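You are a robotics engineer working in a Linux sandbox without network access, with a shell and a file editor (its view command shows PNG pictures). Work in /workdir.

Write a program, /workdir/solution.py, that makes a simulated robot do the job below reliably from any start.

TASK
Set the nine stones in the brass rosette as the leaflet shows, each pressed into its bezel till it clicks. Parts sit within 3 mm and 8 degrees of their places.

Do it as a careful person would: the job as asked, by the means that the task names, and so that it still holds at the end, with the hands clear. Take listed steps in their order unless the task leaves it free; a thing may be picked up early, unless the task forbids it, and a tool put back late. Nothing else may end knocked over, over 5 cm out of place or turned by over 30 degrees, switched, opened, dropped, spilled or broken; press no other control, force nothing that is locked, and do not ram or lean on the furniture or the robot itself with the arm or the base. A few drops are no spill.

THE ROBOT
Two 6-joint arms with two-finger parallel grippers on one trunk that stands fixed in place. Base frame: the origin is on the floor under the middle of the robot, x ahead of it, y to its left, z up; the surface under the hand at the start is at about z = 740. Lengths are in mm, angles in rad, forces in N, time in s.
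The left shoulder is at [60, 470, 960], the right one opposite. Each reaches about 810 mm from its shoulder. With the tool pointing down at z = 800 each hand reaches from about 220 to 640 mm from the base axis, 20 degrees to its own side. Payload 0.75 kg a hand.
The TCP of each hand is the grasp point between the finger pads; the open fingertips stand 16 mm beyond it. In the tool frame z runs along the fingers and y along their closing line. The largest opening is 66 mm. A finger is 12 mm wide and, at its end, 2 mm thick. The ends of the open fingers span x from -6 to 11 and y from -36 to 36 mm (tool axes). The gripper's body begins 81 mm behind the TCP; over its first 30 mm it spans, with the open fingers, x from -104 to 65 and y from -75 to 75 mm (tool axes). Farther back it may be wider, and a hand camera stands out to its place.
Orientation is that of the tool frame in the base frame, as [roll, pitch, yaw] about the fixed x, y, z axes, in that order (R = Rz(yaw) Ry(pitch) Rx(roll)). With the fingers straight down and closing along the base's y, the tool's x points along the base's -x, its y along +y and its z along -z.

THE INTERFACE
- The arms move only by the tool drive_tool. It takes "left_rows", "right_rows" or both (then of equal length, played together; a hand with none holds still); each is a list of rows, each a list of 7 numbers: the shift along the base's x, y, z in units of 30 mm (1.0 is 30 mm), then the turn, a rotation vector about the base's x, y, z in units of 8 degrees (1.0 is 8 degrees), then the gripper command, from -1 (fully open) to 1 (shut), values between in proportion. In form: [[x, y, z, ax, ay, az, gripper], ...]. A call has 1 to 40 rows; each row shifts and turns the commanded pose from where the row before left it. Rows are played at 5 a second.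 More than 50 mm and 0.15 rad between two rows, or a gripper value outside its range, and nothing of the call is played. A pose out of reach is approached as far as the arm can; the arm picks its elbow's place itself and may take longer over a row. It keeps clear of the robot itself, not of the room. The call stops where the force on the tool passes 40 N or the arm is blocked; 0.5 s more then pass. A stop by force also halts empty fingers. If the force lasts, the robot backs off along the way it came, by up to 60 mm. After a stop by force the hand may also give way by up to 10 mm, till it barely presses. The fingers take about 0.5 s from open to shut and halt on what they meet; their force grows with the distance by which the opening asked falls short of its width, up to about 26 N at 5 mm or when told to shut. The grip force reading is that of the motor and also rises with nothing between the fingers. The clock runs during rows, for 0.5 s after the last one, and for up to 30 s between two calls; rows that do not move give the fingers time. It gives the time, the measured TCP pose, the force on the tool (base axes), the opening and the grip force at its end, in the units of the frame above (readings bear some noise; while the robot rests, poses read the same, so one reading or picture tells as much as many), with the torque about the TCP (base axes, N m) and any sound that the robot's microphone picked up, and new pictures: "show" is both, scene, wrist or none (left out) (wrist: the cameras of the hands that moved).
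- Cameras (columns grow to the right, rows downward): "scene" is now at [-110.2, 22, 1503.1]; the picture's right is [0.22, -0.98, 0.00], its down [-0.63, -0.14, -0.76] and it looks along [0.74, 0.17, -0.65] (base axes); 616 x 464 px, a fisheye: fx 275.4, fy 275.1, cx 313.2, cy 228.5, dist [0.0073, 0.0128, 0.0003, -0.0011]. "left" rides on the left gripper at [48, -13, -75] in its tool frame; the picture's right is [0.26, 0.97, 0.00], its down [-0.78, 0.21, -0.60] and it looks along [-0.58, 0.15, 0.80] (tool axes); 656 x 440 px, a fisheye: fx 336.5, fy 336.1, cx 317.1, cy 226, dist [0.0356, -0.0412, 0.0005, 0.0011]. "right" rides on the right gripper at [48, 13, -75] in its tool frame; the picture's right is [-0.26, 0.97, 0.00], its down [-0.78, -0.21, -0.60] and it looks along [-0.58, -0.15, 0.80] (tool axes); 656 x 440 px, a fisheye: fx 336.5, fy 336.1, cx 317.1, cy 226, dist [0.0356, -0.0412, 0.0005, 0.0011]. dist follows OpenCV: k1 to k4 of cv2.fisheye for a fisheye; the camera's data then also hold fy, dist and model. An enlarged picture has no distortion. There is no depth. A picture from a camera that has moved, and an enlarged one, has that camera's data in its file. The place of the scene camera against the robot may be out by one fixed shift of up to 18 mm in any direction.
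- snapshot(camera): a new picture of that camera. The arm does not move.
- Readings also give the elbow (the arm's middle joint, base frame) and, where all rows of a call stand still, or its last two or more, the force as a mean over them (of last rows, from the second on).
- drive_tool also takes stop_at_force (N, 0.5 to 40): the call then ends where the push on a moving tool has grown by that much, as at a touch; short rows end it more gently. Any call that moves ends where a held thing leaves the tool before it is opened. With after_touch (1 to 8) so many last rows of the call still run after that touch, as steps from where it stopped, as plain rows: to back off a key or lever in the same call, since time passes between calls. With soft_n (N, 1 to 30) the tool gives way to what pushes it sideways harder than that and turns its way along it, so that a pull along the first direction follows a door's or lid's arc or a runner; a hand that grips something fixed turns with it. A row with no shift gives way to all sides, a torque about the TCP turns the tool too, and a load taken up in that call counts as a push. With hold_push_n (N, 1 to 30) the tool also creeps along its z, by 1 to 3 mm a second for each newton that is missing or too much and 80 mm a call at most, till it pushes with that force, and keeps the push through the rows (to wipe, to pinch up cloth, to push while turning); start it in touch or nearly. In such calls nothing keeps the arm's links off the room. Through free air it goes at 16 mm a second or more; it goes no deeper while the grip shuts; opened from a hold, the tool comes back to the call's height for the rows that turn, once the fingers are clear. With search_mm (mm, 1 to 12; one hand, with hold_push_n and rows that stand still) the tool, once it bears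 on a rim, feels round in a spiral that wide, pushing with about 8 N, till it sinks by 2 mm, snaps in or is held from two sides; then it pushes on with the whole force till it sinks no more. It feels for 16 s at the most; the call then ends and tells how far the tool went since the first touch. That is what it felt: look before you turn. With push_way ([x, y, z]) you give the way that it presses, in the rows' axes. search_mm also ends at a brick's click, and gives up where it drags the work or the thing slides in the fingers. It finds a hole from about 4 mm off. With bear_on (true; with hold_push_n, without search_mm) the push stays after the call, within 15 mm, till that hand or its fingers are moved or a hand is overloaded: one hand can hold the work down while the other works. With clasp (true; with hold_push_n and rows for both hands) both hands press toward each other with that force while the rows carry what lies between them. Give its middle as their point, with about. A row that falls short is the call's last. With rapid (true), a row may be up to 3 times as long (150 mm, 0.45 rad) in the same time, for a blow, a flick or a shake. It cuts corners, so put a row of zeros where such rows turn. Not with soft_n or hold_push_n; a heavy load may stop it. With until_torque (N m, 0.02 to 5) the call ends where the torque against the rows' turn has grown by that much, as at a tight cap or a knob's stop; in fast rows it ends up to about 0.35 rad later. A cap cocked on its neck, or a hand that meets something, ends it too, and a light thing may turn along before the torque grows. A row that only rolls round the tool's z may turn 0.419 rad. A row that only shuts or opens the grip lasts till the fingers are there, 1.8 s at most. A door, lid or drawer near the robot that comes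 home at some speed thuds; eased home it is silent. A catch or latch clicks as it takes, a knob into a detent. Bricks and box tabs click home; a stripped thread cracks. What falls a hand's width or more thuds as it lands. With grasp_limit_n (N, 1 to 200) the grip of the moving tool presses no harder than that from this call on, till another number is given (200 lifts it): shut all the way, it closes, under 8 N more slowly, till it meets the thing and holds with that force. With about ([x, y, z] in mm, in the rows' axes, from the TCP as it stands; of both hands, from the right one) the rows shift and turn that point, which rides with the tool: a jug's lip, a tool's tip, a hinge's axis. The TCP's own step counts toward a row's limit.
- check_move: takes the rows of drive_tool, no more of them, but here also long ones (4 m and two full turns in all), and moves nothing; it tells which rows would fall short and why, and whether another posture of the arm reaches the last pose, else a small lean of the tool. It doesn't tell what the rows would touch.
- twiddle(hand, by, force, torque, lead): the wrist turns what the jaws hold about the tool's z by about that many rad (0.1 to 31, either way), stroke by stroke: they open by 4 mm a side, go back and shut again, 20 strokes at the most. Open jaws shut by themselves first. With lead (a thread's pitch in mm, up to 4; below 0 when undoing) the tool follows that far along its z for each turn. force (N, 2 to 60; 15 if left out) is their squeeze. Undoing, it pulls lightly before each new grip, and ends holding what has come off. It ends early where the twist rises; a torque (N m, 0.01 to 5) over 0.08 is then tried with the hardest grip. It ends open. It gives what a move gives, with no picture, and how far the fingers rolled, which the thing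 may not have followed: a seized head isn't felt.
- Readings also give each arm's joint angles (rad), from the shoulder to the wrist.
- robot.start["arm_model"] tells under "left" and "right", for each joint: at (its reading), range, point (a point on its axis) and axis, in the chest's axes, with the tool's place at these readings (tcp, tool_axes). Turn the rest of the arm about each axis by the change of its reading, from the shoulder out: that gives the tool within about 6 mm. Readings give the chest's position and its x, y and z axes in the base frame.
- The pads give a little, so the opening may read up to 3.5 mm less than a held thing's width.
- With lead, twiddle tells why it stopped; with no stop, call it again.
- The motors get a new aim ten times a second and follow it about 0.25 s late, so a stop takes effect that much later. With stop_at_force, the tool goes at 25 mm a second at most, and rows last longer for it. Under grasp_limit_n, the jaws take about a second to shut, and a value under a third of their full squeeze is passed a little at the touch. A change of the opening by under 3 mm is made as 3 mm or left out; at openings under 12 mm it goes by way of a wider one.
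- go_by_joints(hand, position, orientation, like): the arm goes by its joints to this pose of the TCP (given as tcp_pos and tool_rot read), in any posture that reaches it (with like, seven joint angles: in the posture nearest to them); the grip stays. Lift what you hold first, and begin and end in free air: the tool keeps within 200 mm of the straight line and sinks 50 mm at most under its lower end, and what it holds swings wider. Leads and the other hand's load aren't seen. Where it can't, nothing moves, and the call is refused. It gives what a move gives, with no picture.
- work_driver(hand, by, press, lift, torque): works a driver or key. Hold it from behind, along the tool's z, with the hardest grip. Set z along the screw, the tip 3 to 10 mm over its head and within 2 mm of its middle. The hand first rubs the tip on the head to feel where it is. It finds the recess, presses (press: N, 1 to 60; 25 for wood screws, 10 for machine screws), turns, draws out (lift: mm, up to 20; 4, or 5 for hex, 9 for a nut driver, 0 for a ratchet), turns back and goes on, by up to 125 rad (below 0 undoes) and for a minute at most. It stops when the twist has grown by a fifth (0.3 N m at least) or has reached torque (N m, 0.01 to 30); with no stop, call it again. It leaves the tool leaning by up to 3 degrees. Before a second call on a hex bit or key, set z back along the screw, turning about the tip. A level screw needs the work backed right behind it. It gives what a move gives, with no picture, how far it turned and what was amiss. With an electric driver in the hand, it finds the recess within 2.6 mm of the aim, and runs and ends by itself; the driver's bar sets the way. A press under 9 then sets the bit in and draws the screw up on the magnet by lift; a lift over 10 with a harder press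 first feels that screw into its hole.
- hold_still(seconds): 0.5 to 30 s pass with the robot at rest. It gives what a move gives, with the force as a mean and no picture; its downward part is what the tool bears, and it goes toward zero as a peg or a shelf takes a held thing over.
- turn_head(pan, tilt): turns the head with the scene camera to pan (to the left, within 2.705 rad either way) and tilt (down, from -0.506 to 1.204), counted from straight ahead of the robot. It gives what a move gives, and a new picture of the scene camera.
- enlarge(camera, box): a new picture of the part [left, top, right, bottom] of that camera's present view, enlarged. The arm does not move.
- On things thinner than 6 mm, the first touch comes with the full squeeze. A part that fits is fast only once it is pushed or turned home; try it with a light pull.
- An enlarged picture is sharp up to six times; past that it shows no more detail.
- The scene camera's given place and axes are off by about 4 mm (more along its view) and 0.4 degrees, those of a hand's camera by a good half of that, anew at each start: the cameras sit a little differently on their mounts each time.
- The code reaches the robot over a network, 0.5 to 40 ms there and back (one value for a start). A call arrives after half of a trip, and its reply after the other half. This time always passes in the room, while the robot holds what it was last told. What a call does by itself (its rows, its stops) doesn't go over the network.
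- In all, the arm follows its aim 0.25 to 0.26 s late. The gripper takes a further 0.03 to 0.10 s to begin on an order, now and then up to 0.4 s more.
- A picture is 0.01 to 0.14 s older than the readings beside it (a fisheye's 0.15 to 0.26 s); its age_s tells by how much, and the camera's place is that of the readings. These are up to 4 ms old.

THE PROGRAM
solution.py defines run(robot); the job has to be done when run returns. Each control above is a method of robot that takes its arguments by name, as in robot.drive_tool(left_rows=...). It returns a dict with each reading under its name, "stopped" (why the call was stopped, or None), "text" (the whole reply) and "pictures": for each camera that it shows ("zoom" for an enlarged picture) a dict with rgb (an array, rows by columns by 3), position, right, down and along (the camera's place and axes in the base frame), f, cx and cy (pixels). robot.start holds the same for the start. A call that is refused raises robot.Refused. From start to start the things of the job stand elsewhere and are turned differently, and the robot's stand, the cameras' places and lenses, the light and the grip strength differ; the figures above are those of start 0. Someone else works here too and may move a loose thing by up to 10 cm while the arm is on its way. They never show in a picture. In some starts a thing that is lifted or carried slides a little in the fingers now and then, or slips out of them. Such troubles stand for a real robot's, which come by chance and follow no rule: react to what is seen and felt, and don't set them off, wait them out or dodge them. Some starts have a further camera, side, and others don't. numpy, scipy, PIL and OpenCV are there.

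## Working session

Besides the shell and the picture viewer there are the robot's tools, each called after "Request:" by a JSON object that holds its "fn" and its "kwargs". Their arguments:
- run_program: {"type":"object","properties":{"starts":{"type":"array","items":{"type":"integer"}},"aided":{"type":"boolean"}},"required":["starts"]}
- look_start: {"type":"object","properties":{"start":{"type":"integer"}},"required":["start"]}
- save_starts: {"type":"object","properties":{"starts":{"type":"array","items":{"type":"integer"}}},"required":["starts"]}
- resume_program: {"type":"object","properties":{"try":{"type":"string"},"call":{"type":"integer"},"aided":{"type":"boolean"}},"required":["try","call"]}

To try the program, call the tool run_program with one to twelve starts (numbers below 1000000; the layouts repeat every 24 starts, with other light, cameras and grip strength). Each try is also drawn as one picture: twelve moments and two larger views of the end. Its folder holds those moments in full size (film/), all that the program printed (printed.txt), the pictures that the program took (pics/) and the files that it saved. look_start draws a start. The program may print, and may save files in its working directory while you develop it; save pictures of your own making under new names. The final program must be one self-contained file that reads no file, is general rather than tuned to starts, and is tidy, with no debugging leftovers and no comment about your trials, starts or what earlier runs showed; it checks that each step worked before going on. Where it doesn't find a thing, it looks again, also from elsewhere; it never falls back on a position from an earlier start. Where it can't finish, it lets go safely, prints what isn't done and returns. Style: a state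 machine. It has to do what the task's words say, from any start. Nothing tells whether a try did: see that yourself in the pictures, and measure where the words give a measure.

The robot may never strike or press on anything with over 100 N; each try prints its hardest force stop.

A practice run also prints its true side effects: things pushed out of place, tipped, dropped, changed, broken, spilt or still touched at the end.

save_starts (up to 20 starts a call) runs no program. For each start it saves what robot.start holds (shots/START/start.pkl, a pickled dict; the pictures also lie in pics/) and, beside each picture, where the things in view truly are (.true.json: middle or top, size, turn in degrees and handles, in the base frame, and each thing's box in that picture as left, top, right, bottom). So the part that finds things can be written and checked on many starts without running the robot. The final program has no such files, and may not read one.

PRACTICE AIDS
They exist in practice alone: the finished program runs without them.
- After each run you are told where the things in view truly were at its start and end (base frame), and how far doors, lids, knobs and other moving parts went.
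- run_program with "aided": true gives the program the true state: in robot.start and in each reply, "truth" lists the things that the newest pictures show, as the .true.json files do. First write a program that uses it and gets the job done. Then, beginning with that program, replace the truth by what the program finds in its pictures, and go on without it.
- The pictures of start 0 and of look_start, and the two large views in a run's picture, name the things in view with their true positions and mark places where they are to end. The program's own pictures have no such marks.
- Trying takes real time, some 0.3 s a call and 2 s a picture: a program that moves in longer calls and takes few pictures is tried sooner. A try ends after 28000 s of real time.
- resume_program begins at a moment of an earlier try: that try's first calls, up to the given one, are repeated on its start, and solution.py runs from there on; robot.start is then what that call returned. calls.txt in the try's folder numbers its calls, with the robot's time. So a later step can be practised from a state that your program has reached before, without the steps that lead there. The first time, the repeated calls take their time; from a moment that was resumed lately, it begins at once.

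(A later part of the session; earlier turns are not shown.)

```bash
cd /workdir && ls && wc -l dev/p*.py && cat dev/mk.sh && python3 dev/story.py 034_start35 | tail -60
```

```text
dev
dev_bak015
dev_bak017
dev_bak024
dev_bak032
pics
runs
shots
solution.py
start0
  325 dev/p1.py
  347 dev/p2.py
  277 dev/p3.py
  148 dev/p4.py
  208 dev/p5.py
  411 dev/p6.py
   28 dev/pl.py
   30 dev/pl2.py
   24 dev/pl3.py
   14 dev/plot.py
 1812 total
#!/bin/bash
cd /workdir; cat dev/p[0-9].py dev/hook.py > dev/core.py
if [ "$1" == "final" ]; then cat dev/p[0-9].py | grep -v '#dbg$' > solution.py; else cat dev/core.py $1 > solution.py; fi


amethyst trapeze: 38 SHIFT s0=0.83[477 200 748 t0]

glass eye: 100 PICK s0=0.93[586 240 749 t0] DROP | 124 SEARCH stray 0.97[492 184 758 t15] | 127 SHIFT s0=0.97[492 184 758 t15] | 156 PICK s0=0.95[576 338 749 t0] PRESS

jade oblong: 225 SHIFT s0=0.00[531 -57 749 t0] !isn't where it was | 232 SHIFT s0=0.84[531 -57 749 t0] | 263 PICK s0=0.83[371 24 749 t0] DROP | 288 SEARCH stray 0.65[?] | 291 SHIFT s0=0.70[?] | 318 PICK s0=0.55[?] !isn't where it was | 328 PICK s0=0.64[?] PRESS !hasn't clicked | 395 SEARCH stray 0.90[?] stray 0.90[?] | 398 SHIFT s1=0.94[?] | 425 TIP s1=0.97[293 173 748 t180] | 459 TIP s2=0.80[290 228 755 t90] | 491 PICK s0=0.80[304 242 749 t0] PRESS

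turquoise drop: 551 PICK s0=0.97[414 275 748 t0] DROP | 576 SEARCH stray 0.91[457 191 753 t0] | 579 SHIFT s0=0.90[457 191 753 t0] | 608 PICK s0=0.91[350 291 748 t0] PRESS

onyx hexagon: 668 PICK s0=0.89[342 82 749 t0] DROP | 692 SEARCH stray 0.88[427 200 754 t0] | 695 SHIFT s0=0.93[427 200 754 t0] | 723 PICK s0=0.82[337 277 749 t0] PRESS

lapis oval: 797 PICK s0=0.97[291 6 749 t0] DROP | 820 SEARCH stray 0.78[446 91 755 t90] stray 0.78[446 91 755 t90] stray 0.67[446 91 755 t90] | 823 SHIFT s0=0.75[446 91 755 t90] | 852 TIP s2=0.86[367 25 750 t90] !doesn't lie as it seemed to | 858 TIP s2=0.87[367 25 750 t90] | 889 PICK s0=0.97[301 75 749 t0] PRESS

rose quartz marquise: 947 SHIFT s0=1.00[573 -219 749 t0] | 976 PICK s0=0.99[369 22 749 t0] DROP | 1000 SEARCH stray 0.92[398 199 757 t51] stray 0.91[398 199 757 t51] | 1003 SHIFT s3=0.70[398 199 757 t51] | 1032 TIP | 1032 SHIFT s2=0.74[299 230 749 t90] | 1062 TIP s2=0.92[277 247 749 t90] | 1099 PICK s0=0.97[304 240 749 t0] PRESS

carnelian square: 1159 SHIFT s0=0.80[367 -126 749 t0] | 1189 PICK s0=0.86[309 -8 749 t0] DROP | 1213 SEARCH stray 0.93[470 89 754 t0] | 1216 SHIFT s0=0.81[470 89 754 t0] | 1246 PICK s0=0.85[369 22 749 t0] PRESS

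amethyst trapeze: 1332 PICK s0=0.83[518 294 748 t0] DROP | 1357 PICK s0=0.81[527 289 748 t0] PRESS

citrine triangle: 1419 PICK s0=0.80[414 345 749 t0] DROP | 1444 SEARCH stray 0.57[404 162 754 t0] stray 0.58[404 162 754 t0] | 1449 SHIFT s2=0.51[404 162 754 t0] !doesn't lie as it seemed to | 1455 SHIFT s2=0.47[404 162 754 t0] !doesn't lie as it seemed to | 1461 SHIFT s2=0.38[404 162 754 t0] !doesn't lie as it seemed to | 1467 SHIFT s2=0.36[404 162 754 t0] !doesn't lie as it seemed to | 1473 SHIFT s2=0.45[404 162 754 t0] !doesn't lie as it seemed to | 1479 SHIFT s2=0.49[404 162 754 t0] !doesn't lie as it seemed to | 1485 SHIFT s2=0.34[404 162 754 t0] !isn't where it was | 1492 SEARCH stray 0.58[404 162 754 t0] | 1497 SHIFT s0=0.45[404 162 754 t0] !doesn't lie as it seemed to | 1503 SHIFT s0=0.44[404 162 754 t0] !doesn't lie as it seemed to | 1509 SHIFT s0=0.39[404 162 754 t0] !doesn't lie as it seemed to | 1515 SHIFT s0=0.59[404 162 754 t0] !doesn't lie as it seemed to | 1521 SHIFT s0=0.57[404 162 754 t0] !the fingers haven't got | 1541 SEARCH stray 0.57[403 162 754 t0] | 1546 SHIFT s0=0.38[403 162 754 t0] !doesn't lie as it seemed to | 1553 SHIFT s0=0.50[403 162 754 t0] !doesn't lie as it seemed to | 1559 SHIFT s0=0.37[403 162 754 t0] !isn't where it was | 1569 SEARCH stray 0.62[403 162 754 t0] stray 0.56[403 162 754 t0] | 1577 SHIFT s0=0.63[403 162 754 t0] !doesn't lie as it seemed to | 1583 SHIFT s0=0.66[403 162 754 t0] !the fingers haven't got | 1603 SEARCH stray 0.57[403 162 754 t0] stray 0.60[403 162 754 t0] | 1608 SHIFT s2=0.00[403 162 754 t0] !isn't where it was | 1615 SEARCH stray 0.57[403 162 754 t0] | 1620 SHIFT s0=0.48[403 162 754 t0] !doesn't lie as it seemed to | 1626 SHIFT s0=0.36[403 162 754 t0] !doesn't lie as it seemed to | 1632 SHIFT s0=0.43[403 162 754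 t0] !doesn't lie as it seemed to
```

```bash
cd /workdir && cat dev/p6.py
```

```text
# ---------------------------------------------------------------- the job

OVER_RIM = RIM_TOP - SEAT_FLOOR + 1.5   # of a stone over its seat, where it has to be lined up
IN_BEZEL = 2.6                          # a stone that rests higher over its seat is caught on the rim
HALO = 1.1                              # by which its blurred edges make a stone seem higher than it is
STRIDE = 35.0                           # by which the rosette is slid between two looks
PATIENCE = 100                          # states that may pass with no further stone set
GRACE = 30                              # further states for sliding the rosette home, and again for letting go


class State(Enum):
    SURVEY = auto()     # park the arms and look over the table
    CALIBRATE = auto()  # learn from views of the rosette how an arm's readings are off
    DECIDE = auto()     # choose the next step from what was seen
    SEARCH = auto()     # look for a missing stone with the hands' cameras
    SLIDE = auto()      # slide the rosette to the workplace, or back
    SHIFT = auto()      # move a stone off the rosette, out of its way, or into the worker's reach
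    TIP = auto()        # turn a stone that has toppled
    PICK = auto()       # take the next stone
    INSERT = auto()     # lower it into its bezel and let go
    PRESS = auto()      # press it home
    RECOVER = auto()    # let go safely after a setback
    FINISH = auto()
    END = auto()


@dataclass
class Load:
    """A stone between the fingers."""
    pose: np.ndarray        # in the hand's frame
    look: Fit               # its last fit in that frame, at the depth that its size suggests
    taken_at: np.ndarray    # the hand's pose as it took it


class Job:
    def __init__(self, robot):
        self.robot = robot
        self.arms = [Arm(robot, side) for side in ("left", "right")]
        self.scene = Scene(robot)
        self.worker = None      # the arm that sets the stones
        self.workplace = None
        self.home = None        # where the rosette lay at first
        self.stone = None       # the one being dealt with
        self.load = None
        self.rosette = None     # as a hand's camera has last seen it
        self.goal = None        # of a slide
        self.nudges = 0         # short slides that bring the rosette home
        self.patience = PATIENCE

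    def run(self):
        steps = {State.SURVEY: self.survey, State.CALIBRATE: self.calibrate, State.DECIDE: self.decide,
                 State.SEARCH: self.search, State.SLIDE: self.slide, State.SHIFT: self.shift,
                 State.TIP: self.tip, State.PICK: self.pick, State.INSERT: self.insert, State.PRESS: self.press,
                 State.RECOVER: self.recover, State.FINISH: self.finish}
        state = State.SURVEY
        while state is not State.END:
            dbg('==', state.name, self.stone and self.stone.name)  #dbg
            try:
                state = steps[state]()
            except (Setback, self.robot.Refused, cv2.error, np.linalg.LinAlgError) as trouble:
                print("Setback:", trouble)
                dbg('SETBACK', trouble)  #dbg
                state = State.RECOVER if self.patience > -2 * GRACE else State.FINISH
            self.patience -= 1

    # States

    def survey(self):
        for arm in self.arms:
            arm.park()
        expected = self.scene.rosette
        self.scene.survey()
        for arm in self.arms:
            arm.confirm(expected is None or apart(expected, self.scene.rosette)[0] < 4)
        return State.DECIDE

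    def calibrate(self):
        arm = next(arm for arm in self.arms if not arm.calibrated)
        self.rosette = self.scene.rosette
        for hand in filter(arm.reaches, plan_views(arm, self.scene, self.rosette[:2, 3], 5)):
            arm.move(hand)
            self.see_rosette(arm, arm.look(), FAR)
        arm.calibrated = True
        return State.SURVEY

    def decide(self):
        scene = self.scene
        if self.patience < -GRACE:
            return State.FINISH
        if not all(arm.calibrated for arm in self.arms):
            return State.CALIBRATE
        if self.home is None:
            self.home = scene.rosette
            self.worker, self.workplace = plan_workplace(self.arms, scene)
            dbg('worker', self.worker.side, self.workplace, scene.leaflet[:2, 3])  #dbg
        if len(scene.filled) == len(STONES) or self.patience < 0:
            distance, turn = apart(scene.rosette, self.home)
            if max(distance / 1.5, turn / DEG) < max(1, self.nudges / 2) or in_the_way(scene, self.home[:2, 3]):
                return State.FINISH
            self.nudges += distance < 15
            self.goal = self.home
            return State.SLIDE
        if length(scene.rosette[:2, 3] - self.workplace) > 10:
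            blocking = in_the_way(scene, self.workplace)
            if blocking:
                self.stone = blocking[0]
                return State.SHIFT
            self.goal = on_table(self.workplace, yaw_of(self.home))
            return State.SLIDE
        self.workplace = scene.rosette[:2, 3]
        self.stone = STONES[len(scene.filled)]
        if self.stone not in scene.loose:
            return State.SEARCH
        if scene.on_rosette(scene.loose[self.stone][:2, 3]):
            return State.SHIFT
        if scene.shapes[self.stone] is not self.stone:
            return State.TIP
        return State.PICK if plan_setting(self.worker, scene, self.stone) else State.SHIFT

    def search(self):
        scene = self.scene
        scene.doubtful.add(self.stone)
        for arm in sorted(self.arms, key=lambda arm: arm is not self.worker):
            arm.opening = FULL_OPENING
            views = plan_views(arm, scene, scene.rosette[:2, 3], 3, (130, 190))
            for spot in LOOKOUTS * [1, -arm.sense]:
                views += plan_views(arm, scene, spot, 1, (190, 130))
            for hand in views:
                arm.move(hand)
                if scene.find_stray(self.stone, arm.look()):
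                    arm.park()
                    return State.DECIDE
            arm.park()
        self.patience -= PATIENCE // 4
        raise Setback("the %s isn't to be seen" % self.stone.name)

    def slide(self):
        arm, scene = self.worker, self.scene
        grip, end = plan_slide(arm, scene, self.goal)
        dbg('slide', arm.side, 'lean', tilt_of(grip) / DEG, scene.rosette[:2, 3], end[:2, 3])  #dbg
        arm.opening = 58.0
        self.rosette = scene.rosette
        arm.move(arm.over(self.rosette @ grip, HOVER))
        self.see_rosette(arm, arm.look(), FAR)
        arm.move(arm.over(self.rosette @ grip, 24))
        arm.approach(self.rosette @ grip)
        dbg('at grip', arm.miss(self.rosette @ grip), arm.force)  #dbg
        arm.set_opening(0)
        dbg('gripped', arm.width, arm.force)  #dbg
        if not 40 < arm.width < 47:
            raise Setback("the fingers missed the rosette's middle bezel")
        self.drag(arm, end)
        arm.slacken()
        self.let_go(arm)
        return State.SURVEY

    def shift(self):
        stone, scene = self.stone, self.scene
        plan = plan_shift(self.arms, scene, stone, free_spots(self.worker, scene, stone, self.workplace))
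        if plan is None:
            raise Setback("neither hand can take the %s" % stone.name)
        arm, grasp, spot = plan
        dbg('shift', arm.side, tilt_of(grasp.hand) / DEG, spot)  #dbg
        self.take(arm, grasp)
        self.put_down(arm, set_down_pose(arm, arm.hand, scene.shapes[stone], self.load.pose, spot))
        self.let_go(arm)
        return State.SURVEY

    def tip(self):
        stone, scene = self.stone, self.scene
        plan = plan_tipping(self.arms, scene, stone, free_spots(self.worker, scene, stone, self.workplace))
        if plan is None:
            return State.SHIFT
        arm, grasp, end = plan
        dbg('tip', arm.side, tilt_of(grasp.hand) / DEG, end[:3, 3], arm.joints_for(end))  #dbg
        self.take(arm, grasp)
        lowest = apply(end @ self.load.pose, scene.shapes[stone].corners)[:, 2].min()
        arm.rise(75)
        arm.move(raised(end, 70), step=25)
        self.put_down(arm, raised(end, TABLE - lowest))
        scene.shapes[stone] = stone
        scene.upended.discard(stone)
        self.let_go(arm)
        return State.SURVEY

    def pick(self):
        arm = self.worker
        self.take(arm, plan_setting(arm, self.scene, self.stone))
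        self.see_load(arm, arm.look())
        return State.INSERT

    def insert(self):
        arm, stone, load = self.worker, self.stone, self.load
        self.rosette = self.scene.rosette
        seat = stone.seat @ turned(seat_turn(arm, self.rosette, stone, load.pose)[1])

        def over_seat(height):
            return raised(self.rosette @ seat, height) @ invert(load.pose)

        def offset():
            return invert(self.rosette @ seat) @ arm.hand @ load.pose

        def watch(sight):
            view = arm.look()
            self.see_load(arm, view)
            self.see_rosette(arm, view, sight)

        arm.clicked = False
        arm.move(over_seat(CARRY - SEAT_FLOOR), step=25)
        watch(NEAR)
        for _ in range(4):
            arm.move(arm.over(over_seat(OVER_RIM), 32))
            arm.move(arm.over(over_seat(OVER_RIM), 19))
            arm.approach(over_seat(OVER_RIM), 7)
            watch(CLOSE)
            arm.approach(over_seat(OVER_RIM))
            dbg('OFFSET', to_vector(offset()) * MD, 'overhang', stone.overhang(offset()), arm.force)  #dbg
            if stone.overhang(offset()) > 1.1:
                continue
            arm.approach(over_seat(-3))
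            dbg('BLIND', to_vector(offset()) * MD, 'overhang', stone.overhang(offset()), arm.force)  #dbg
            self.see_rosette(arm, arm.look(), CLOSE)
            dbg('OFFSET', to_vector(offset()) * MD, 'overhang', stone.overhang(offset()), arm.force)  #dbg
            if arm.clicked or offset()[2, 3] < IN_BEZEL and stone.overhang(offset()) < 1.7:
                self.let_go(arm)
                return State.PRESS
        raise Setback("the %s doesn't go into its bezel" % stone.name)

    def press(self):
        arm, stone = self.worker, self.stone
        self.see_rosette(arm, arm.look(), CLOSE)
        top = frame(apply(self.rosette @ stone.seat, CROWN * UP), about_z(yaw_of(arm.hand)))
        arm.set_opening(0)
        arm.move(arm.over(raised(top, 3), 16))
        arm.approach(raised(top, 3))
        arm.approach(raised(top, -4))
        dbg('touch', arm.miss(top))  #dbg
        if abs(arm.miss(top)[2]) > IN_BEZEL + 0.5:
            raise Setback("the %s doesn't lie in its bezel" % stone.name)
        for force in (12, 17, 22, 26, 30, 30):
            heard = arm.clicked
            arm.push(-UP - 0.4 * arm.outward(top), force, 6)
            dbg('press', force, arm.miss(top), arm.force, arm.clicked)  #dbg
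            if heard or length(arm.miss(top)) > 6:
                break
        else:
            self.scene.upended.add(stone)
        arm.move(raised(top, 40))
        if not arm.clicked:
            raise Setback("the %s hasn't clicked" % stone.name)
        self.count_click()
        return State.SURVEY

    def recover(self):
        self.scene.doubtful.add(self.stone)
        for arm in [arm for arm in self.arms if not arm.parked]:
            if self.load and arm.width > 8 and not arm.clicked:
                self.put_back(arm)
            self.let_go(arm)
            arm.park()
        if self.worker and self.worker.clicked:
            self.count_click()
        return State.SURVEY

    def finish(self):
        left = [stone.name for stone in STONES if stone not in self.scene.filled]
        print("Not set: %s." % ", ".join(left) if left else "All nine stones have clicked in.")
        if self.home is not None:
            print("The rosette lies %.0f mm from where it lay at first." % apart(self.scene.rosette, self.home)[0])
        return State.END

    # Steps that the states share

    def count_click(self):
        self.scene.filled.append(self.stone)
        self.worker.clicked = False
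        self.patience = PATIENCE

    def see_rosette(self, arm, view, sight):
        """Finds the rosette in a hand's view.  Unless that is a close one, the arm learns from it."""
        filled = self.scene.filled
        solids = [(arm.hand, finger(arm.width, side, 60)) for side in (-1, 1)]
        if self.load:
            solids.append((arm.hand @ self.load.pose, self.stone.corners))
        fit = fit_rosette(view, self.rosette, sight, 5 if sight is FAR else 3, filled, solids)
        if fit.share < 0.55:
            scope = (40, 14 * DEG, (-24, -12, 0, 12, 24)) if sight is FAR else (16, 4 * DEG)
            other = fit_rosette(view, search_rosette(view, self.rosette, *scope), sight, 5, filled, solids)
            fit = other if other.share > fit.share else fit
        dbg('  rosette', fit.share, fit.count, to_vector(invert(self.rosette) @ fit.pose) * MD)  #dbg
        keep('rosette', view, guess=self.rosette, pose=fit.pose, share=fit.share, filled=len(filled), solids=solids, sight=sight)  #dbg
        if fit.share < 0.4 or fit.count < 50:
            raise Setback("the rosette isn't where it was")
        self.rosette = fit.pose
        if sight is not CLOSE:
            tilt = 0.004 if sight is FAR else 0.05
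            self.rosette = arm.learn(view, fit.pose, self.scene.rosette, (1, 1, 0.6, tilt, tilt, 0.005)) @ fit.pose

    def see_load(self, arm, view):
        """Checks that the stone still sits in the fingers as it did, and follows its creep."""
        load = self.load
        fit = fit_stone(view, self.stone, arm.hand @ load.look.pose, GRIPPED, 0.8)
        dbg('  held', fit.share, to_vector(invert(arm.hand @ load.look.pose) @ fit.pose) * MD, arm.width)  #dbg
        keep('held', view, stone=self.stone.name, guess=arm.hand @ load.look.pose, pose=fit.pose, share=fit.share, hand=arm.hand, width=arm.width)  #dbg
        fit.pose = invert(arm.hand) @ fit.pose
        if arm.width < 8 or fit.share < 0.65 * load.look.share or apart(fit.pose, load.look.pose)[0] > 0.55:
            raise Setback("the %s has slid in the fingers" % self.stone.name)
        load.pose, load.look = load.pose @ invert(load.look.pose) @ fit.pose, fit

    def drag(self, arm, end):
        """Draws the gripped rosette over the table, steered by the scene camera since the arm gives way.

        An arm that pushes outward also bears down, which would work the rim out of the fingers.
        So the hand aims higher as it feels that, and stops for a new grip if the rim has crept.
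        """
        scene, goal = self.scene, arm.hand
        course = end[:3, 3] - scene.rosette[:3, 3]
        gripped = invert(scene.rosette) @ arm.hand
        ease = 6 * max(0.0, course @ arm.outward(goal) / max(length(course), 1))
        for _ in range(int(length(course) / STRIDE) + 10):
            rest = end[:3, 3] - scene.rosette[:3, 3]
            turn = wrap(yaw_of(end) - yaw_of(scene.rosette))
            crept = apart(scene.rosette @ gripped, arm.hand)[0]
            if length(rest) < 1 and abs(turn) < DEG or rest @ course < 0 or crept > 4.8:
                break
            start, before = goal, arm.hand
            step = 0.9 * rest * min(1, STRIDE / length(rest)) + ease * UP
            goal = frame(start[:3, 3] + step, about_z(0.6 * turn) @ start[:3, :3])
            arm.move(goal, step=12, free=False, start=start)
            dbg('slid', arm.miss(goal), arm.force, arm.width, 'ease', ease, 'crept', crept, 'z', arm.hand[2, 3])  #dbg
            if arm.width < 40 or apart(arm.hand, goal)[0] > 28:
                raise Setback("the rosette doesn't follow the hand")
            ease = np.clip(min(0.6 * arm.force[2], 14 - arm.miss(goal)[2]), 0, 4)
            scene.follow_rosette(-arm.miss(before))

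    def take(self, arm, grasp):
        """Picks the stone up, from the table or from where it has strayed on the rosette."""
        stone, scene = self.stone, self.scene
        shape = scene.shapes[stone]
        known = pose = scene.loose.pop(stone)
        scene.tried[stone].append(grasp.grip)
        astray = scene.on_rosette(known[:2, 3])
        standing = shape is stone and not astray
        place = invert(known) @ grasp.hand
        dbg('take', arm.side, 'risk', grasp.grip.risk, 'width', grasp.grip.width, 'q', arm.joints_for(grasp.hand))  #dbg
        arm.opening = open_for(grasp.grip)
        for height, shift, turn in ((HOVER, 25, np.pi), (22, 6, 10 * DEG)):
            arm.move(arm.over(pose @ place, height))
            view = arm.look()
            if height == HOVER and not astray:
                shown, fit = scene.search(view, stone, pose, shift, STANDING)
            else:
                shown, fit = shape, search_stone(view, shape, pose, shift, ASKEW if astray else STANDING, turn)
            dbg('  stone', fit.share, fit.count, to_vector(invert(pose) @ fit.pose) * MD, ([stone] + stone.toppled).index(shown))  #dbg
            keep('stone', view, stone=stone.name, shape=([stone] + stone.toppled).index(shown), guess=pose, pose=fit.pose, share=fit.share)  #dbg
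            if fit.share < (0.55 if standing else 0.35):
                raise Setback("the %s isn't where it was" % stone.name)
            seen = fit.pose
            if shown is not shape or apart(seen, pose)[0] > 12 or apart(seen, pose)[1] > 15 * DEG:
                scene.note(stone, shown, seen)
                raise Setback("the %s doesn't lie as it seemed to" % stone.name)
            if height == HOVER and standing:
                seen = arm.learn(view, seen, raised(known, HALO), (2, 2, 1, 1, 1, 1)) @ seen
            bias = seen[2, 3] - known[2, 3]
            pose = upright(view.lowered(seen, bias))
        arm.approach(pose @ place)
        dbg('at grip', arm.miss(pose @ place), arm.force)  #dbg
        self.load = Load(invert(arm.hand) @ pose, fit, arm.hand)
        arm.set_opening(0)
        dbg('gripped', arm.width, 'of', grasp.grip.width, arm.force)  #dbg
        if astray and arm.clicked:
            raise Setback("the %s has clicked in under the fingers" % stone.name)
        if abs(arm.width + 1 - grasp.grip.width) > (4 if standing else 8):
            raise Setback("the fingers haven't got the %s" % stone.name)
        if standing:
            view = arm.look()
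            fit = search_stone(view, stone, view.lowered(pose, -bias), 4, PINCHED, 15 * DEG)
            dbg('  first', fit.share, to_vector(invert(view.lowered(pose, -bias)) @ fit.pose) * MD)  #dbg
            keep('first', view, stone=stone.name, guess=view.lowered(pose, -bias), pose=fit.pose, share=fit.share, hand=arm.hand)  #dbg
            if fit.share < 0.45:
                raise Setback("the %s sits awry in the fingers" % stone.name)
            # The arm's readings and the stone's size in the picture tell its height about equally well.
            self.load.pose = invert(arm.hand) @ view.lowered(fit.pose, (fit.pose[2, 3] - known[2, 3] + HALO) / 2)
            self.load.look = Fit(invert(arm.hand) @ fit.pose, fit.share, fit.count)
        arm.move(raised(arm.hand, CARRY), step=20)

    def put_down(self, arm, hand):
        arm.move(raised(hand, CARRY), step=25)
        arm.move(raised(hand, 12))
        arm.approach(raised(hand, -5))
        dbg('down', arm.miss(hand), arm.force)  #dbg

    def put_back(self, arm):
        """Stands the held stone where it was taken or, once that has failed too, on what is below it."""
        hand, self.load.taken_at = self.load.taken_at, None
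        if hand is None:
            arm.approach(raised(arm.hand, TABLE - arm.hand[2, 3]))
        else:
            arm.rise(CARRY + 15)
            self.put_down(arm, hand)

    def let_go(self, arm):
        arm.set_opening(max(arm.opening, arm.width + 10))
        self.load = None
        arm.rise(50)


def run(robot):
    Job(robot).run()
```

```bash
cd /workdir && cat dev/p1.py dev/p4.py
```

```text
"""Sets the nine stones of the wall charm into its brass rosette, in the leaflet's order.

The rosette lies too far out for a hand to come straight down on every bezel.  So one arm slides
it closer, sets the stones and slides it back; the other arm passes over the stones on its side.
Things are located by fitting their edges to the pictures, and the same fits calibrate the arms.

Lengths are in mm, angles in rad, forces in N.  A frame is a 4 x 4 matrix.  The world is the base
frame as the scene camera sees it, with the table top at TABLE.
"""
import re
from dataclasses import dataclass, replace
from enum import Enum, auto
from functools import cached_property
from itertools import cycle

import cv2
import numpy as np
from scipy.optimize import least_squares
from scipy.spatial.transform import Rotation

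DEG = np.pi / 180
TABLE = 740.0
UP = np.array([0.0, 0.0, 1.0])


# ---------------------------------------------------------------- geometry

def frame(position=(0, 0, 0), axes=np.eye(3)):
    result = np.eye(4)
    result[:3, :3], result[:3, 3] = axes, position
    return result


def invert(pose):
    return frame(-pose[:3, :3].T @ pose[:3, 3], pose[:3, :3].T)


def apply(pose, points):
    return np.asarray(points, float) @ pose[:3, :3].T + pose[:3, 3]


def from_vector(vector):
    """The frame with this shift and rotation vector."""
    return frame(vector[:3], Rotation.from_rotvec(vector[3:]).as_matrix())


def to_vector(pose):
    return np.r_[pose[:3, 3], Rotation.from_matrix(pose[:3, :3]).as_rotvec()]


def about_z(angle):
    c, s = np.cos(angle), np.sin(angle)
    return np.array([[c, -s, 0], [s, c, 0], [0, 0, 1]])


def about_y(angle):
    c, s = np.cos(angle), np.sin(angle)
    return np.array([[c, 0, s], [0, 1, 0], [-s, 0, c]])


def turned(angle):
    return frame(axes=about_z(angle))


def on_table(spot, yaw=0.0):
    return frame([spot[0], spot[1], TABLE], about_z(yaw))


def raised(pose, height):
    return frame(pose[:3, 3] + height * UP, pose[:3, :3])


def yaw_of(pose):
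    return np.arctan2(pose[1, 0] - pose[0, 1], pose[0, 0] + pose[1, 1])


def tilt_of(pose):
    return np.arccos(np.clip(pose[2, 2], -1, 1))


def wrap(angle, period=2 * np.pi):
    return (angle + period / 2) % period - period / 2


def length(vectors):
    return np.linalg.norm(vectors, axis=-1)


def with_z(points, z):
    points = np.asarray(points, float)
    return np.concatenate([points, np.broadcast_to(z, points.shape[:-1])[..., None]], -1)


def off_segment(points, start, end):
    """Distances of points from the stretch between start and end."""
    way = end - start
    share = np.clip((points - start) @ way / max(way @ way, 1e-9), 0, 1)
    return length(points - start - share[..., None] * way)


def ellipse(a, b, corners, phase=0.0):
    angles = np.arange(corners) * 2 * np.pi / corners + phase
    return np.c_[a * np.cos(angles), b * np.sin(angles)]


def mirrored(*half):
    half = np.array(half, float)
    return np.r_[half, (half * [1, -1])[::-1][half[::-1, 1] != 0]]


def side_normals(polygon):
    sides = np.roll(polygon, -1, 0) - polygon
    return sides[:, ::-1] * [1, -1] / np.maximum(length(sides), 1e-9)[:, None]


def grown(polygon, margin):
    after = side_normals(polygon)
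    before = np.roll(after, 1, 0)
    return polygon + margin * (after + before) / (1 + np.sum(after * before, 1))[:, None]


def divide(polygon, step):
    """Evenly spread places on a polygon: the side of each, and its share of that side."""
    sides = length(np.roll(polygon, -1, 0) - polygon)
    ends = np.cumsum(sides)
    along = np.arange(step / 2, ends[-1], step)
    side = np.searchsorted(ends, along)
    return side, (1 - (ends[side] - along) / sides[side])[:, None]


def between(corners, side, share):
    return corners[side] * (1 - share) + np.roll(corners, -1, 0)[side] * share


# ---------------------------------------------------------------- the parts

GIRDLE, CROWN = 12.0, 17.0      # a stone's straight wall ends at GIRDLE, its top at CROWN
TOP_SHARE = 0.61                # size of a cut stone's flat top against its outline
PLATE_TOP, RIM_TOP = 4.6, 10.0  # heights of the rosette's plate and of its bezels
SEAT_FLOOR = 5.3                # of a stone that has clicked in
SEAT_RING, LOBE = 66.0, 32.0
ROSETTE_RADIUS = SEAT_RING + LOBE
LEAFLET_WIDTH = 420.0
GRIP_HEIGHT = 6.0               # of the fingertips over a stone's bottom


@dataclass
class Grip:
    place: np.ndarray   # of the hand in the frame of the thing held
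    width: float
    risk: float         # how readily the thing turns or slides out of it


def pinches(outline, height):
    """For each closing direction, the best place for the fingertips on an upright prism."""
    rim = between(outline, *divide(outline, 0.1))

    def span(angle, across):
        local = rim @ about_z(angle)[:2, :2]
        touched = local[abs(local[:, 0] - across) < 4.5, 1]
        return touched.min(), touched.max()

    def pinch(angle, across):
        low, high = span(angle, across)
        width = high - low
        sliding = max(width - np.ptp(span(angle, across + step)) for step in (-2, 0, 2)) / 4
        turning = max(width - np.ptp(span(angle + step, across)) for step in (-0.1, 0, 0.1)) / (0.1 * width)
        place = turned(angle) @ frame([across, (low + high) / 2, height])
        return Grip(place, width, sliding + turning + 0.01 * abs(across) + 0.002 * width)

    return [min((pinch(angle, across) for across in range(-4, 5)), key=lambda grip: grip.risk)
            for angle in np.arange(0, 360, 5) * DEG]


@dataclass(eq=False)
class Stone:
    """A stone's make.  Its frame lies in its bottom face, x pointing away from the rosette's middle.

    The shape of a toppled stone is a copy with its frame on the table under it, and `fall` in that frame.
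    """
    name: str
    outline: np.ndarray
    domed: bool
    symmetry: int       # number of turns in which it fits its bezel
    bearing: float      # of its bezel from the rosette's loop, in degrees; None in the middle
    hue: float          # in degrees; None for black
    chroma: float
    fall: np.ndarray = None

    @cached_property
    def seat(self):
        if self.bearing is None:
            return frame([0, 0, SEAT_FLOOR])
        return turned(self.bearing * DEG) @ frame([SEAT_RING, 0, SEAT_FLOOR])

    @cached_property
    def own(self):
        return np.eye(4) if self.fall is None else self.fall

    @cached_property
    def corners(self):
        rings = [(1, 0), (1, GIRDLE)]
        if self.domed:
            rings += [(np.cos(a), GIRDLE + (CROWN - GIRDLE) * np.sin(a)) for a in np.array([22, 45, 68, 85]) * DEG]
        else:
            rings += [(TOP_SHARE, CROWN)]
        return apply(self.own, np.vstack([with_z(self.outline * scale, z) for scale, z in rings]))

    @cached_property
    def radius(self):
        return length(self.corners[:, :2]).max()

    @cached_property
    def grips(self):
        return pinches(cv2.convexHull(np.float32(self.corners[:, :2]))[:, 0], GRIP_HEIGHT)

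    @cached_property
    def flanks(self):
        """Outward normals of the walls on which the stone can lie."""
        normals, ahead = side_normals(self.outline), np.roll(self.outline, -1, 0)
        sides, heights = ahead - self.outline, np.sum(self.outline * normals, 1)
        steady = (np.sum(self.outline * sides, 1) < 0) & (np.sum(ahead * sides, 1) > 0)
        return normals[steady & ((length(sides) > 6) | (heights < 1.02 * heights.min()))]

    @cached_property
    def toppled(self):
        """Its shapes when it lies on its top, or on a wall with the top toward x."""
        def lying(axes, symmetry):
            middle = axes @ (CROWN / 2 * UP)
            floor = (self.corners @ axes[2]).min()
            return replace(self, symmetry=symmetry, fall=frame(-with_z(middle[:2], floor), axes))

        return [lying(np.diag([1.0, -1.0, -1.0]), self.symmetry),
                *(lying(np.array([UP, [-y, x, 0], [-x, -y, 0]]), 1)
                  for x, y in self.flanks[:len(self.flanks) // self.symmetry])]

    @cached_property
    def on_top(self):
        return self.own[2, 2] < -0.5

    @cached_property
    def tipping_grips(self):
        """Grips on a toppled shape, each with its x away from a face onto which the stone can be tipped next."""
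        grips = []
        for x, y in self.flanks if self.on_top else [(-1, 0)]:
            turn = turned(np.arctan2(y, -x))
            local = apply(invert(turn), self.corners)
            low, high = local[:, 1].min(), local[:, 1].max()
            middle = (local[local[:, 1] < low + 0.7].mean(0) + local[local[:, 1] > high - 0.7].mean(0)) / 2
            grips.append(Grip(turn @ frame(middle), high - low, 0.002 * (high - low)))
        return grips

    def overhang(self, offset):
        """How far the bottom's edge stands out over its seated outline, at this offset from the seat."""
        moves = apply(offset, with_z(self.outline, 0))[:, :2] - self.outline
        normals = side_normals(self.outline)
        return max(np.sum(moves * normals, 1).max(), np.sum(moves * np.roll(normals, 1, 0), 1).max())


STONES = (  # in the leaflet's order
    Stone("glass eye", ellipse(18.6, 18.6, 48), True, 48, None, -99, 0.62),
    Stone("jade oblong", mirrored((8, 12.85), (6.83, 15), (-6.83, 15), (-8, 12.85)),
          False, 2, 180, 170, 0.46),
    Stone("turquoise drop", mirrored((18.15, 1.27), (0.99, 10.39), (-3.55, 10.98), (-8.18, 9.62), (-11.63, 6.61),
                                     (-13.58, 2.31)), True, 1, 0, -150, 0.7),
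    Stone("onyx hexagon", ellipse(13.53, 13.53, 6, 30 * DEG), False, 6, 90, None, 0),
    Stone("lapis oval", ellipse(15, 10, 16), True, 2, 270, -106, 0.67),
    Stone("rose quartz marquise", mirrored((17.6, 0), (11.8, 5), (5.9, 8.1), (0, 9.1), (-5.9, 8.1), (-11.8, 5),
                                           (-17.6, 0)), True, 2, 135, 16, 0.25),
    Stone("carnelian square", mirrored((11, 9), (9, 11), (-9, 11), (-11, 9)), False, 4, 315, 39, 0.9),
    Stone("amethyst trapeze", mirrored((9.06, 12.99), (7.64, 14.64), (-9.73, 8.55), (-11.1, 7.01)),
          False, 1, 45, -54, 0.45),
    Stone("citrine triangle", mirrored((14.46, 2.66), (-4.94, 13.88), (-9.5, 11.24)),
          False, 3, 225, 83, 0.64),
)
EYE = STONES[0]


def plate_outline():
    half = np.pi / 8
    notch = SEAT_RING * np.cos(half) + np.sqrt(LOBE ** 2 - (SEAT_RING * np.sin(half)) ** 2)
    span = np.arctan2(notch * np.sin(half), notch * np.cos(half) - SEAT_RING)
    angles = np.linspace(-span, span, 13)[:-1]
    lobe = np.c_[SEAT_RING + LOBE * np.cos(angles), LOBE * np.sin(angles)]
    return np.vstack([lobe @ about_z(2 * half * k)[:2, :2].T for k in range(8)])


PLATE = plate_outline()


def rosette_edges():
    """Places where brass meets something else, in the rosette's frame (x toward its loop).

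    Each has the corners of its cross-section, its outward normal, the side that the brass is on,
    and the index of the stone that hides it when set (or -1).
    """
    sections, normals, sides, owners = [], [], [], []

    def add(polygon, step, section, outward, brass, owner):
        side, share = divide(polygon, step)
        points, normal = between(polygon, side, share), side_normals(polygon)[side]
        keep = (points[:, 0] < 90) | (abs(points[:, 1]) > 13)
        points, normal = points[keep], normal[keep]
        sections.append(np.stack([with_z(points + normal * out, z) for out, z in section], 1))
        normals.append(with_z(normal * outward, 0))
        sides.append(np.full(len(points), brass))
        owners.append(np.full(len(points), owner))

    rim = [(-0.98, RIM_TOP - 1.9), (-0.38, RIM_TOP), (0.83, RIM_TOP), (1.09, RIM_TOP - 1.13)]
    for index, stone in enumerate(STONES):
        inner = ellipse(19.03, 19.03, 16) if stone is EYE else stone.outline
        line = apply(stone.seat, with_z(grown(inner, 1.7), 0))[:, :2]
        add(line, 2.0, rim, 1, 1, -1)
        add(line, 2.0, rim, -1, 1, index)
    add(PLATE, 3.0, [(0, PLATE_TOP), (0, 0.8)] * 2, 1, -1, -1)
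    return [np.concatenate(part) for part in (sections, normals, sides, owners)]


EDGE_SECTIONS, EDGE_NORMALS, EDGE_BRASS, EDGE_OWNERS = rosette_edges()


def finger(opening, side, height=16):
    """The end of a finger in the hand's frame: origin between the fingertips, y across them, z to the wrist."""
    return np.array([[x, side * (opening / 2 + y), z] for z in (0, height)
                     for x in (-5 - 0.19 * z, 5 + 0.35 * z) for y in (0.09 * z - 0.1, 1.55 + 0.46 * z)])


# ---------------------------------------------------------------- the table, seen from the head

def upright(pose):
    return frame(pose[:3, 3], about_z(yaw_of(pose)))


def apart(first, second):
    """Distance along the table, and turn, between two frames."""
    return length(first[:2, 3] - second[:2, 3]), abs(wrap(yaw_of(first) - yaw_of(second)))


class Scene:
    """The scene camera, and where each thing was last seen."""

    def __init__(self, robot):
        self.robot = robot
        self.pans = cycle((0.0, 0.3, -0.3))
        self.correction = np.eye(4)     # of the camera's given place
        self.lens = self.camera = None
        self.rosette = None
        self.leaflet = None
        self.loose = {}         # the pose of each stone that isn't set yet
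        self.filled = []        # the stones that have clicked in
        self.doubtful = set()   # those that may have toppled
        self.upended = set()    # those thought to lie on their tops, which no picture tells from standing
        self.shapes = {stone: stone for stone in STONES}    # as each was last seen
        self.tried = {stone: [] for stone in STONES}        # the grips, so that a further try can differ
        self.turn_head()

    def turn_head(self):
        self.lens = self.robot.turn_head(pan=next(self.pans), tilt=0.87)["pictures"]["scene"]
        self.camera = self.correction @ camera_of(self.lens)

    def stones(self):
        return {**self.loose, **{stone: self.rosette @ stone.seat for stone in self.filled}}

    def on_rosette(self, spots):
        return length(spots[..., :2] - self.rosette[:2, 3]) < ROSETTE_RADIUS + 2

    def before_leaflet(self):
        behind = apply(invert(self.leaflet), AREA)
        return (behind[..., 0] < 0) | (abs(behind[..., 1]) > LEAFLET_WIDTH / 2 + 100)

    def look(self, points):
        """An enlarged view that holds these points."""
        local = apply(invert(self.camera), np.reshape(points, (-1, 3)))
        off = length(local[:, :2]) + 1e-9
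        pixels = self.lens["f"] * local[:, :2] * (np.arctan2(off, local[:, 2]) / off)[:, None]
        half = max(np.ptp(pixels, axis=0).max() / 2, 52)
        middle = (pixels.min(0) + pixels.max(0)) / 2 + [self.lens["cx"], self.lens["cy"]]
        middle = np.clip(middle, half, np.array(self.lens["rgb"].shape[1::-1]) - half)
        box = [int(edge) for edge in (*(middle - half), *(middle + half))]
        return View(self.robot.enlarge(camera="scene", box=box)["pictures"]["zoom"], self.camera)

    def survey(self):
        """Brings the places of the rosette and of the stones on the table up to date."""
        overview = self.look(AREA[[0, 0, -1, -1], [0, -1, 0, -1]])
        self.find_rosette(overview)
        overview.camera = self.camera
        if self.leaflet is None:
            self.leaflet = find_leaflet(overview, self.rosette[:2, 3] + [200, 0])
        allowed = self.before_leaflet() & ~self.on_rosette(AREA)
        spots = {stone: find_blobs(overview, stone, allowed) for stone in STONES if stone not in self.filled}
        self.loose = {stone: pose for stone, pose in self.loose.items() if self.on_rosette(pose[:2, 3])
                      or any(length(spot - pose[:2, 3]) < 11 for spot in spots.get(stone, ()))}
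        for stone in spots:
            if stone not in self.loose:
                self.find_stone(stone, spots[stone])

    def find_rosette(self, overview):
        if self.rosette is not None:
            fit = fit_rosette(overview, self.rosette, FLAT, 5, self.filled)
            distance, turn = apart(fit.pose, self.rosette)
            if fit.share > 0.5 and distance < 1 and turn < 0.7 * DEG:
                return
        guess = search_rosette(overview, on_table((480, 0)), 350, np.pi / 8)
        view = self.look(guess[:3, 3])
        first = self.rosette is None
        guess = search_rosette(view, guess, 16, 6 * DEG, (-20, -10, 0, 10, 20) if first else (0,))
        spread = (20, 20, 20, 0.01, 0.01, 0.1) if first else FLAT
        fit = max((fit_rosette(view, guess @ turned(k * np.pi / 4), spread, 4, self.filled) for k in range(8)),
                  key=lambda fit: fit.share)
        dbg('scene rosette', fit.share, to_vector(fit.pose) * MD)  #dbg
        if fit.share < 0.5:
            self.turn_head()
            raise Setback("the rosette isn't to be seen")
        self.rosette = on_table(fit.pose[:2, 3], yaw_of(fit.pose))
        if first:   # the rosette lies flat on the table, which corrects the camera's height and tilt
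            self.correction = self.rosette @ invert(fit.pose)
            self.camera = self.correction @ self.camera

    def follow_rosette(self, shift):
        """Finds the rosette again after a hand has dragged it by about this shift."""
        guess = on_table(self.rosette[:3, 3] + shift, yaw_of(self.rosette))
        view = self.look(guess[:3, 3])
        fit = fit_rosette(view, guess, FLAT, 6, self.filled)
        dbg('follow', fit.share, fit.count, to_vector(invert(guess) @ fit.pose) * MD, fit.pose[:2, 3], yaw_of(fit.pose) / DEG)  #dbg
        keep('rosette', view, guess=guess, pose=fit.pose, share=fit.share, filled=len(self.filled), solids=[], sight=FAR)  #dbg
        if fit.share < 0.35:
            raise Setback("the rosette doesn't follow the hand")
        self.rosette = on_table(fit.pose[:2, 3], yaw_of(fit.pose))

    def is_free(self, spot):
        return all(length(spot - pose[:2, 3]) > stone.radius for stone, pose in self.stones().items())

    def find_stone(self, stone, spots):
        for spot in filter(self.is_free, spots):
            guess = on_table(spot)
            view = self.look(guess[:3, 3])
            shape, fit = self.search(view, stone, guess, 12, (20, 20, 0.3, 0.01, 0.01, 1))
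            dbg('scene', stone.name, fit.share, to_vector(fit.pose) * MD)  #dbg
            keep('scene stone', view, stone=stone.name, shape=([stone] + stone.toppled).index(shape), guess=guess, pose=fit.pose, share=fit.share)  #dbg
            if fit.share > 0.65:
                self.note(stone, shape, fit.pose)
                return

    def search(self, view, stone, guess, shift, spread):
        """Finds a stone; returns the shape that it shows, and that one's fit."""
        top, *sides = stone.toppled
        shapes = [top if stone in self.upended else stone, *(sides if stone in self.doubtful else ())]
        found = [(shape, search_stone(view, shape, guess, shift, spread)) for shape in shapes]
        dbg('  fallen', np.array([f.share for _, f in found]))  #dbg
        return max(found, key=lambda match: match[1].share + 0.08 * (match[0] is self.shapes[stone]))

    def note(self, stone, shape, pose):
        """Takes down a stone's place.  On the rosette it is put so high that a grip on it clears the rims."""
        floor = RIM_TOP + 1.5 - GRIP_HEIGHT if self.on_rosette(pose[:2, 3]) else 0
        self.loose[stone], self.shapes[stone] = raised(on_table(pose[:2, 3], yaw_of(pose)), floor), shape

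    def find_stray(self, stone, view):
        """Searches a hand's view for a stone, which may also lie on the rosette; True if it is found."""
        allowed = self.before_leaflet()
        for other, pose in self.stones().items():
            allowed &= length(AREA[..., :2] - pose[:2, 3]) > other.radius + 3
        found = []
        for spot in ((self.rosette @ stone.seat)[:2, 3], *find_blobs(view, stone, allowed)):
            guess, spread = (raised(on_table(spot), 7), ASKEW) if self.on_rosette(spot) else (on_table(spot), STANDING)
            if within(view, view.pixels(guess, [UP])).all():
                shape, fit = self.search(view, stone, guess, 15, spread)
                dbg('stray', stone.name, fit.share, fit.count, to_vector(fit.pose) * MD)  #dbg
                keep('stray', view, stone=stone.name, shape=([stone] + stone.toppled).index(shape), guess=guess, pose=fit.pose, share=fit.share)  #dbg
                if fit.share > 0.55 and self.is_free(fit.pose[:2, 3]):
                    found.append((fit.share, shape, fit.pose))
        if found:
            self.note(stone, *max(found, key=lambda match: match[0])[1:])
        return bool(found)
```

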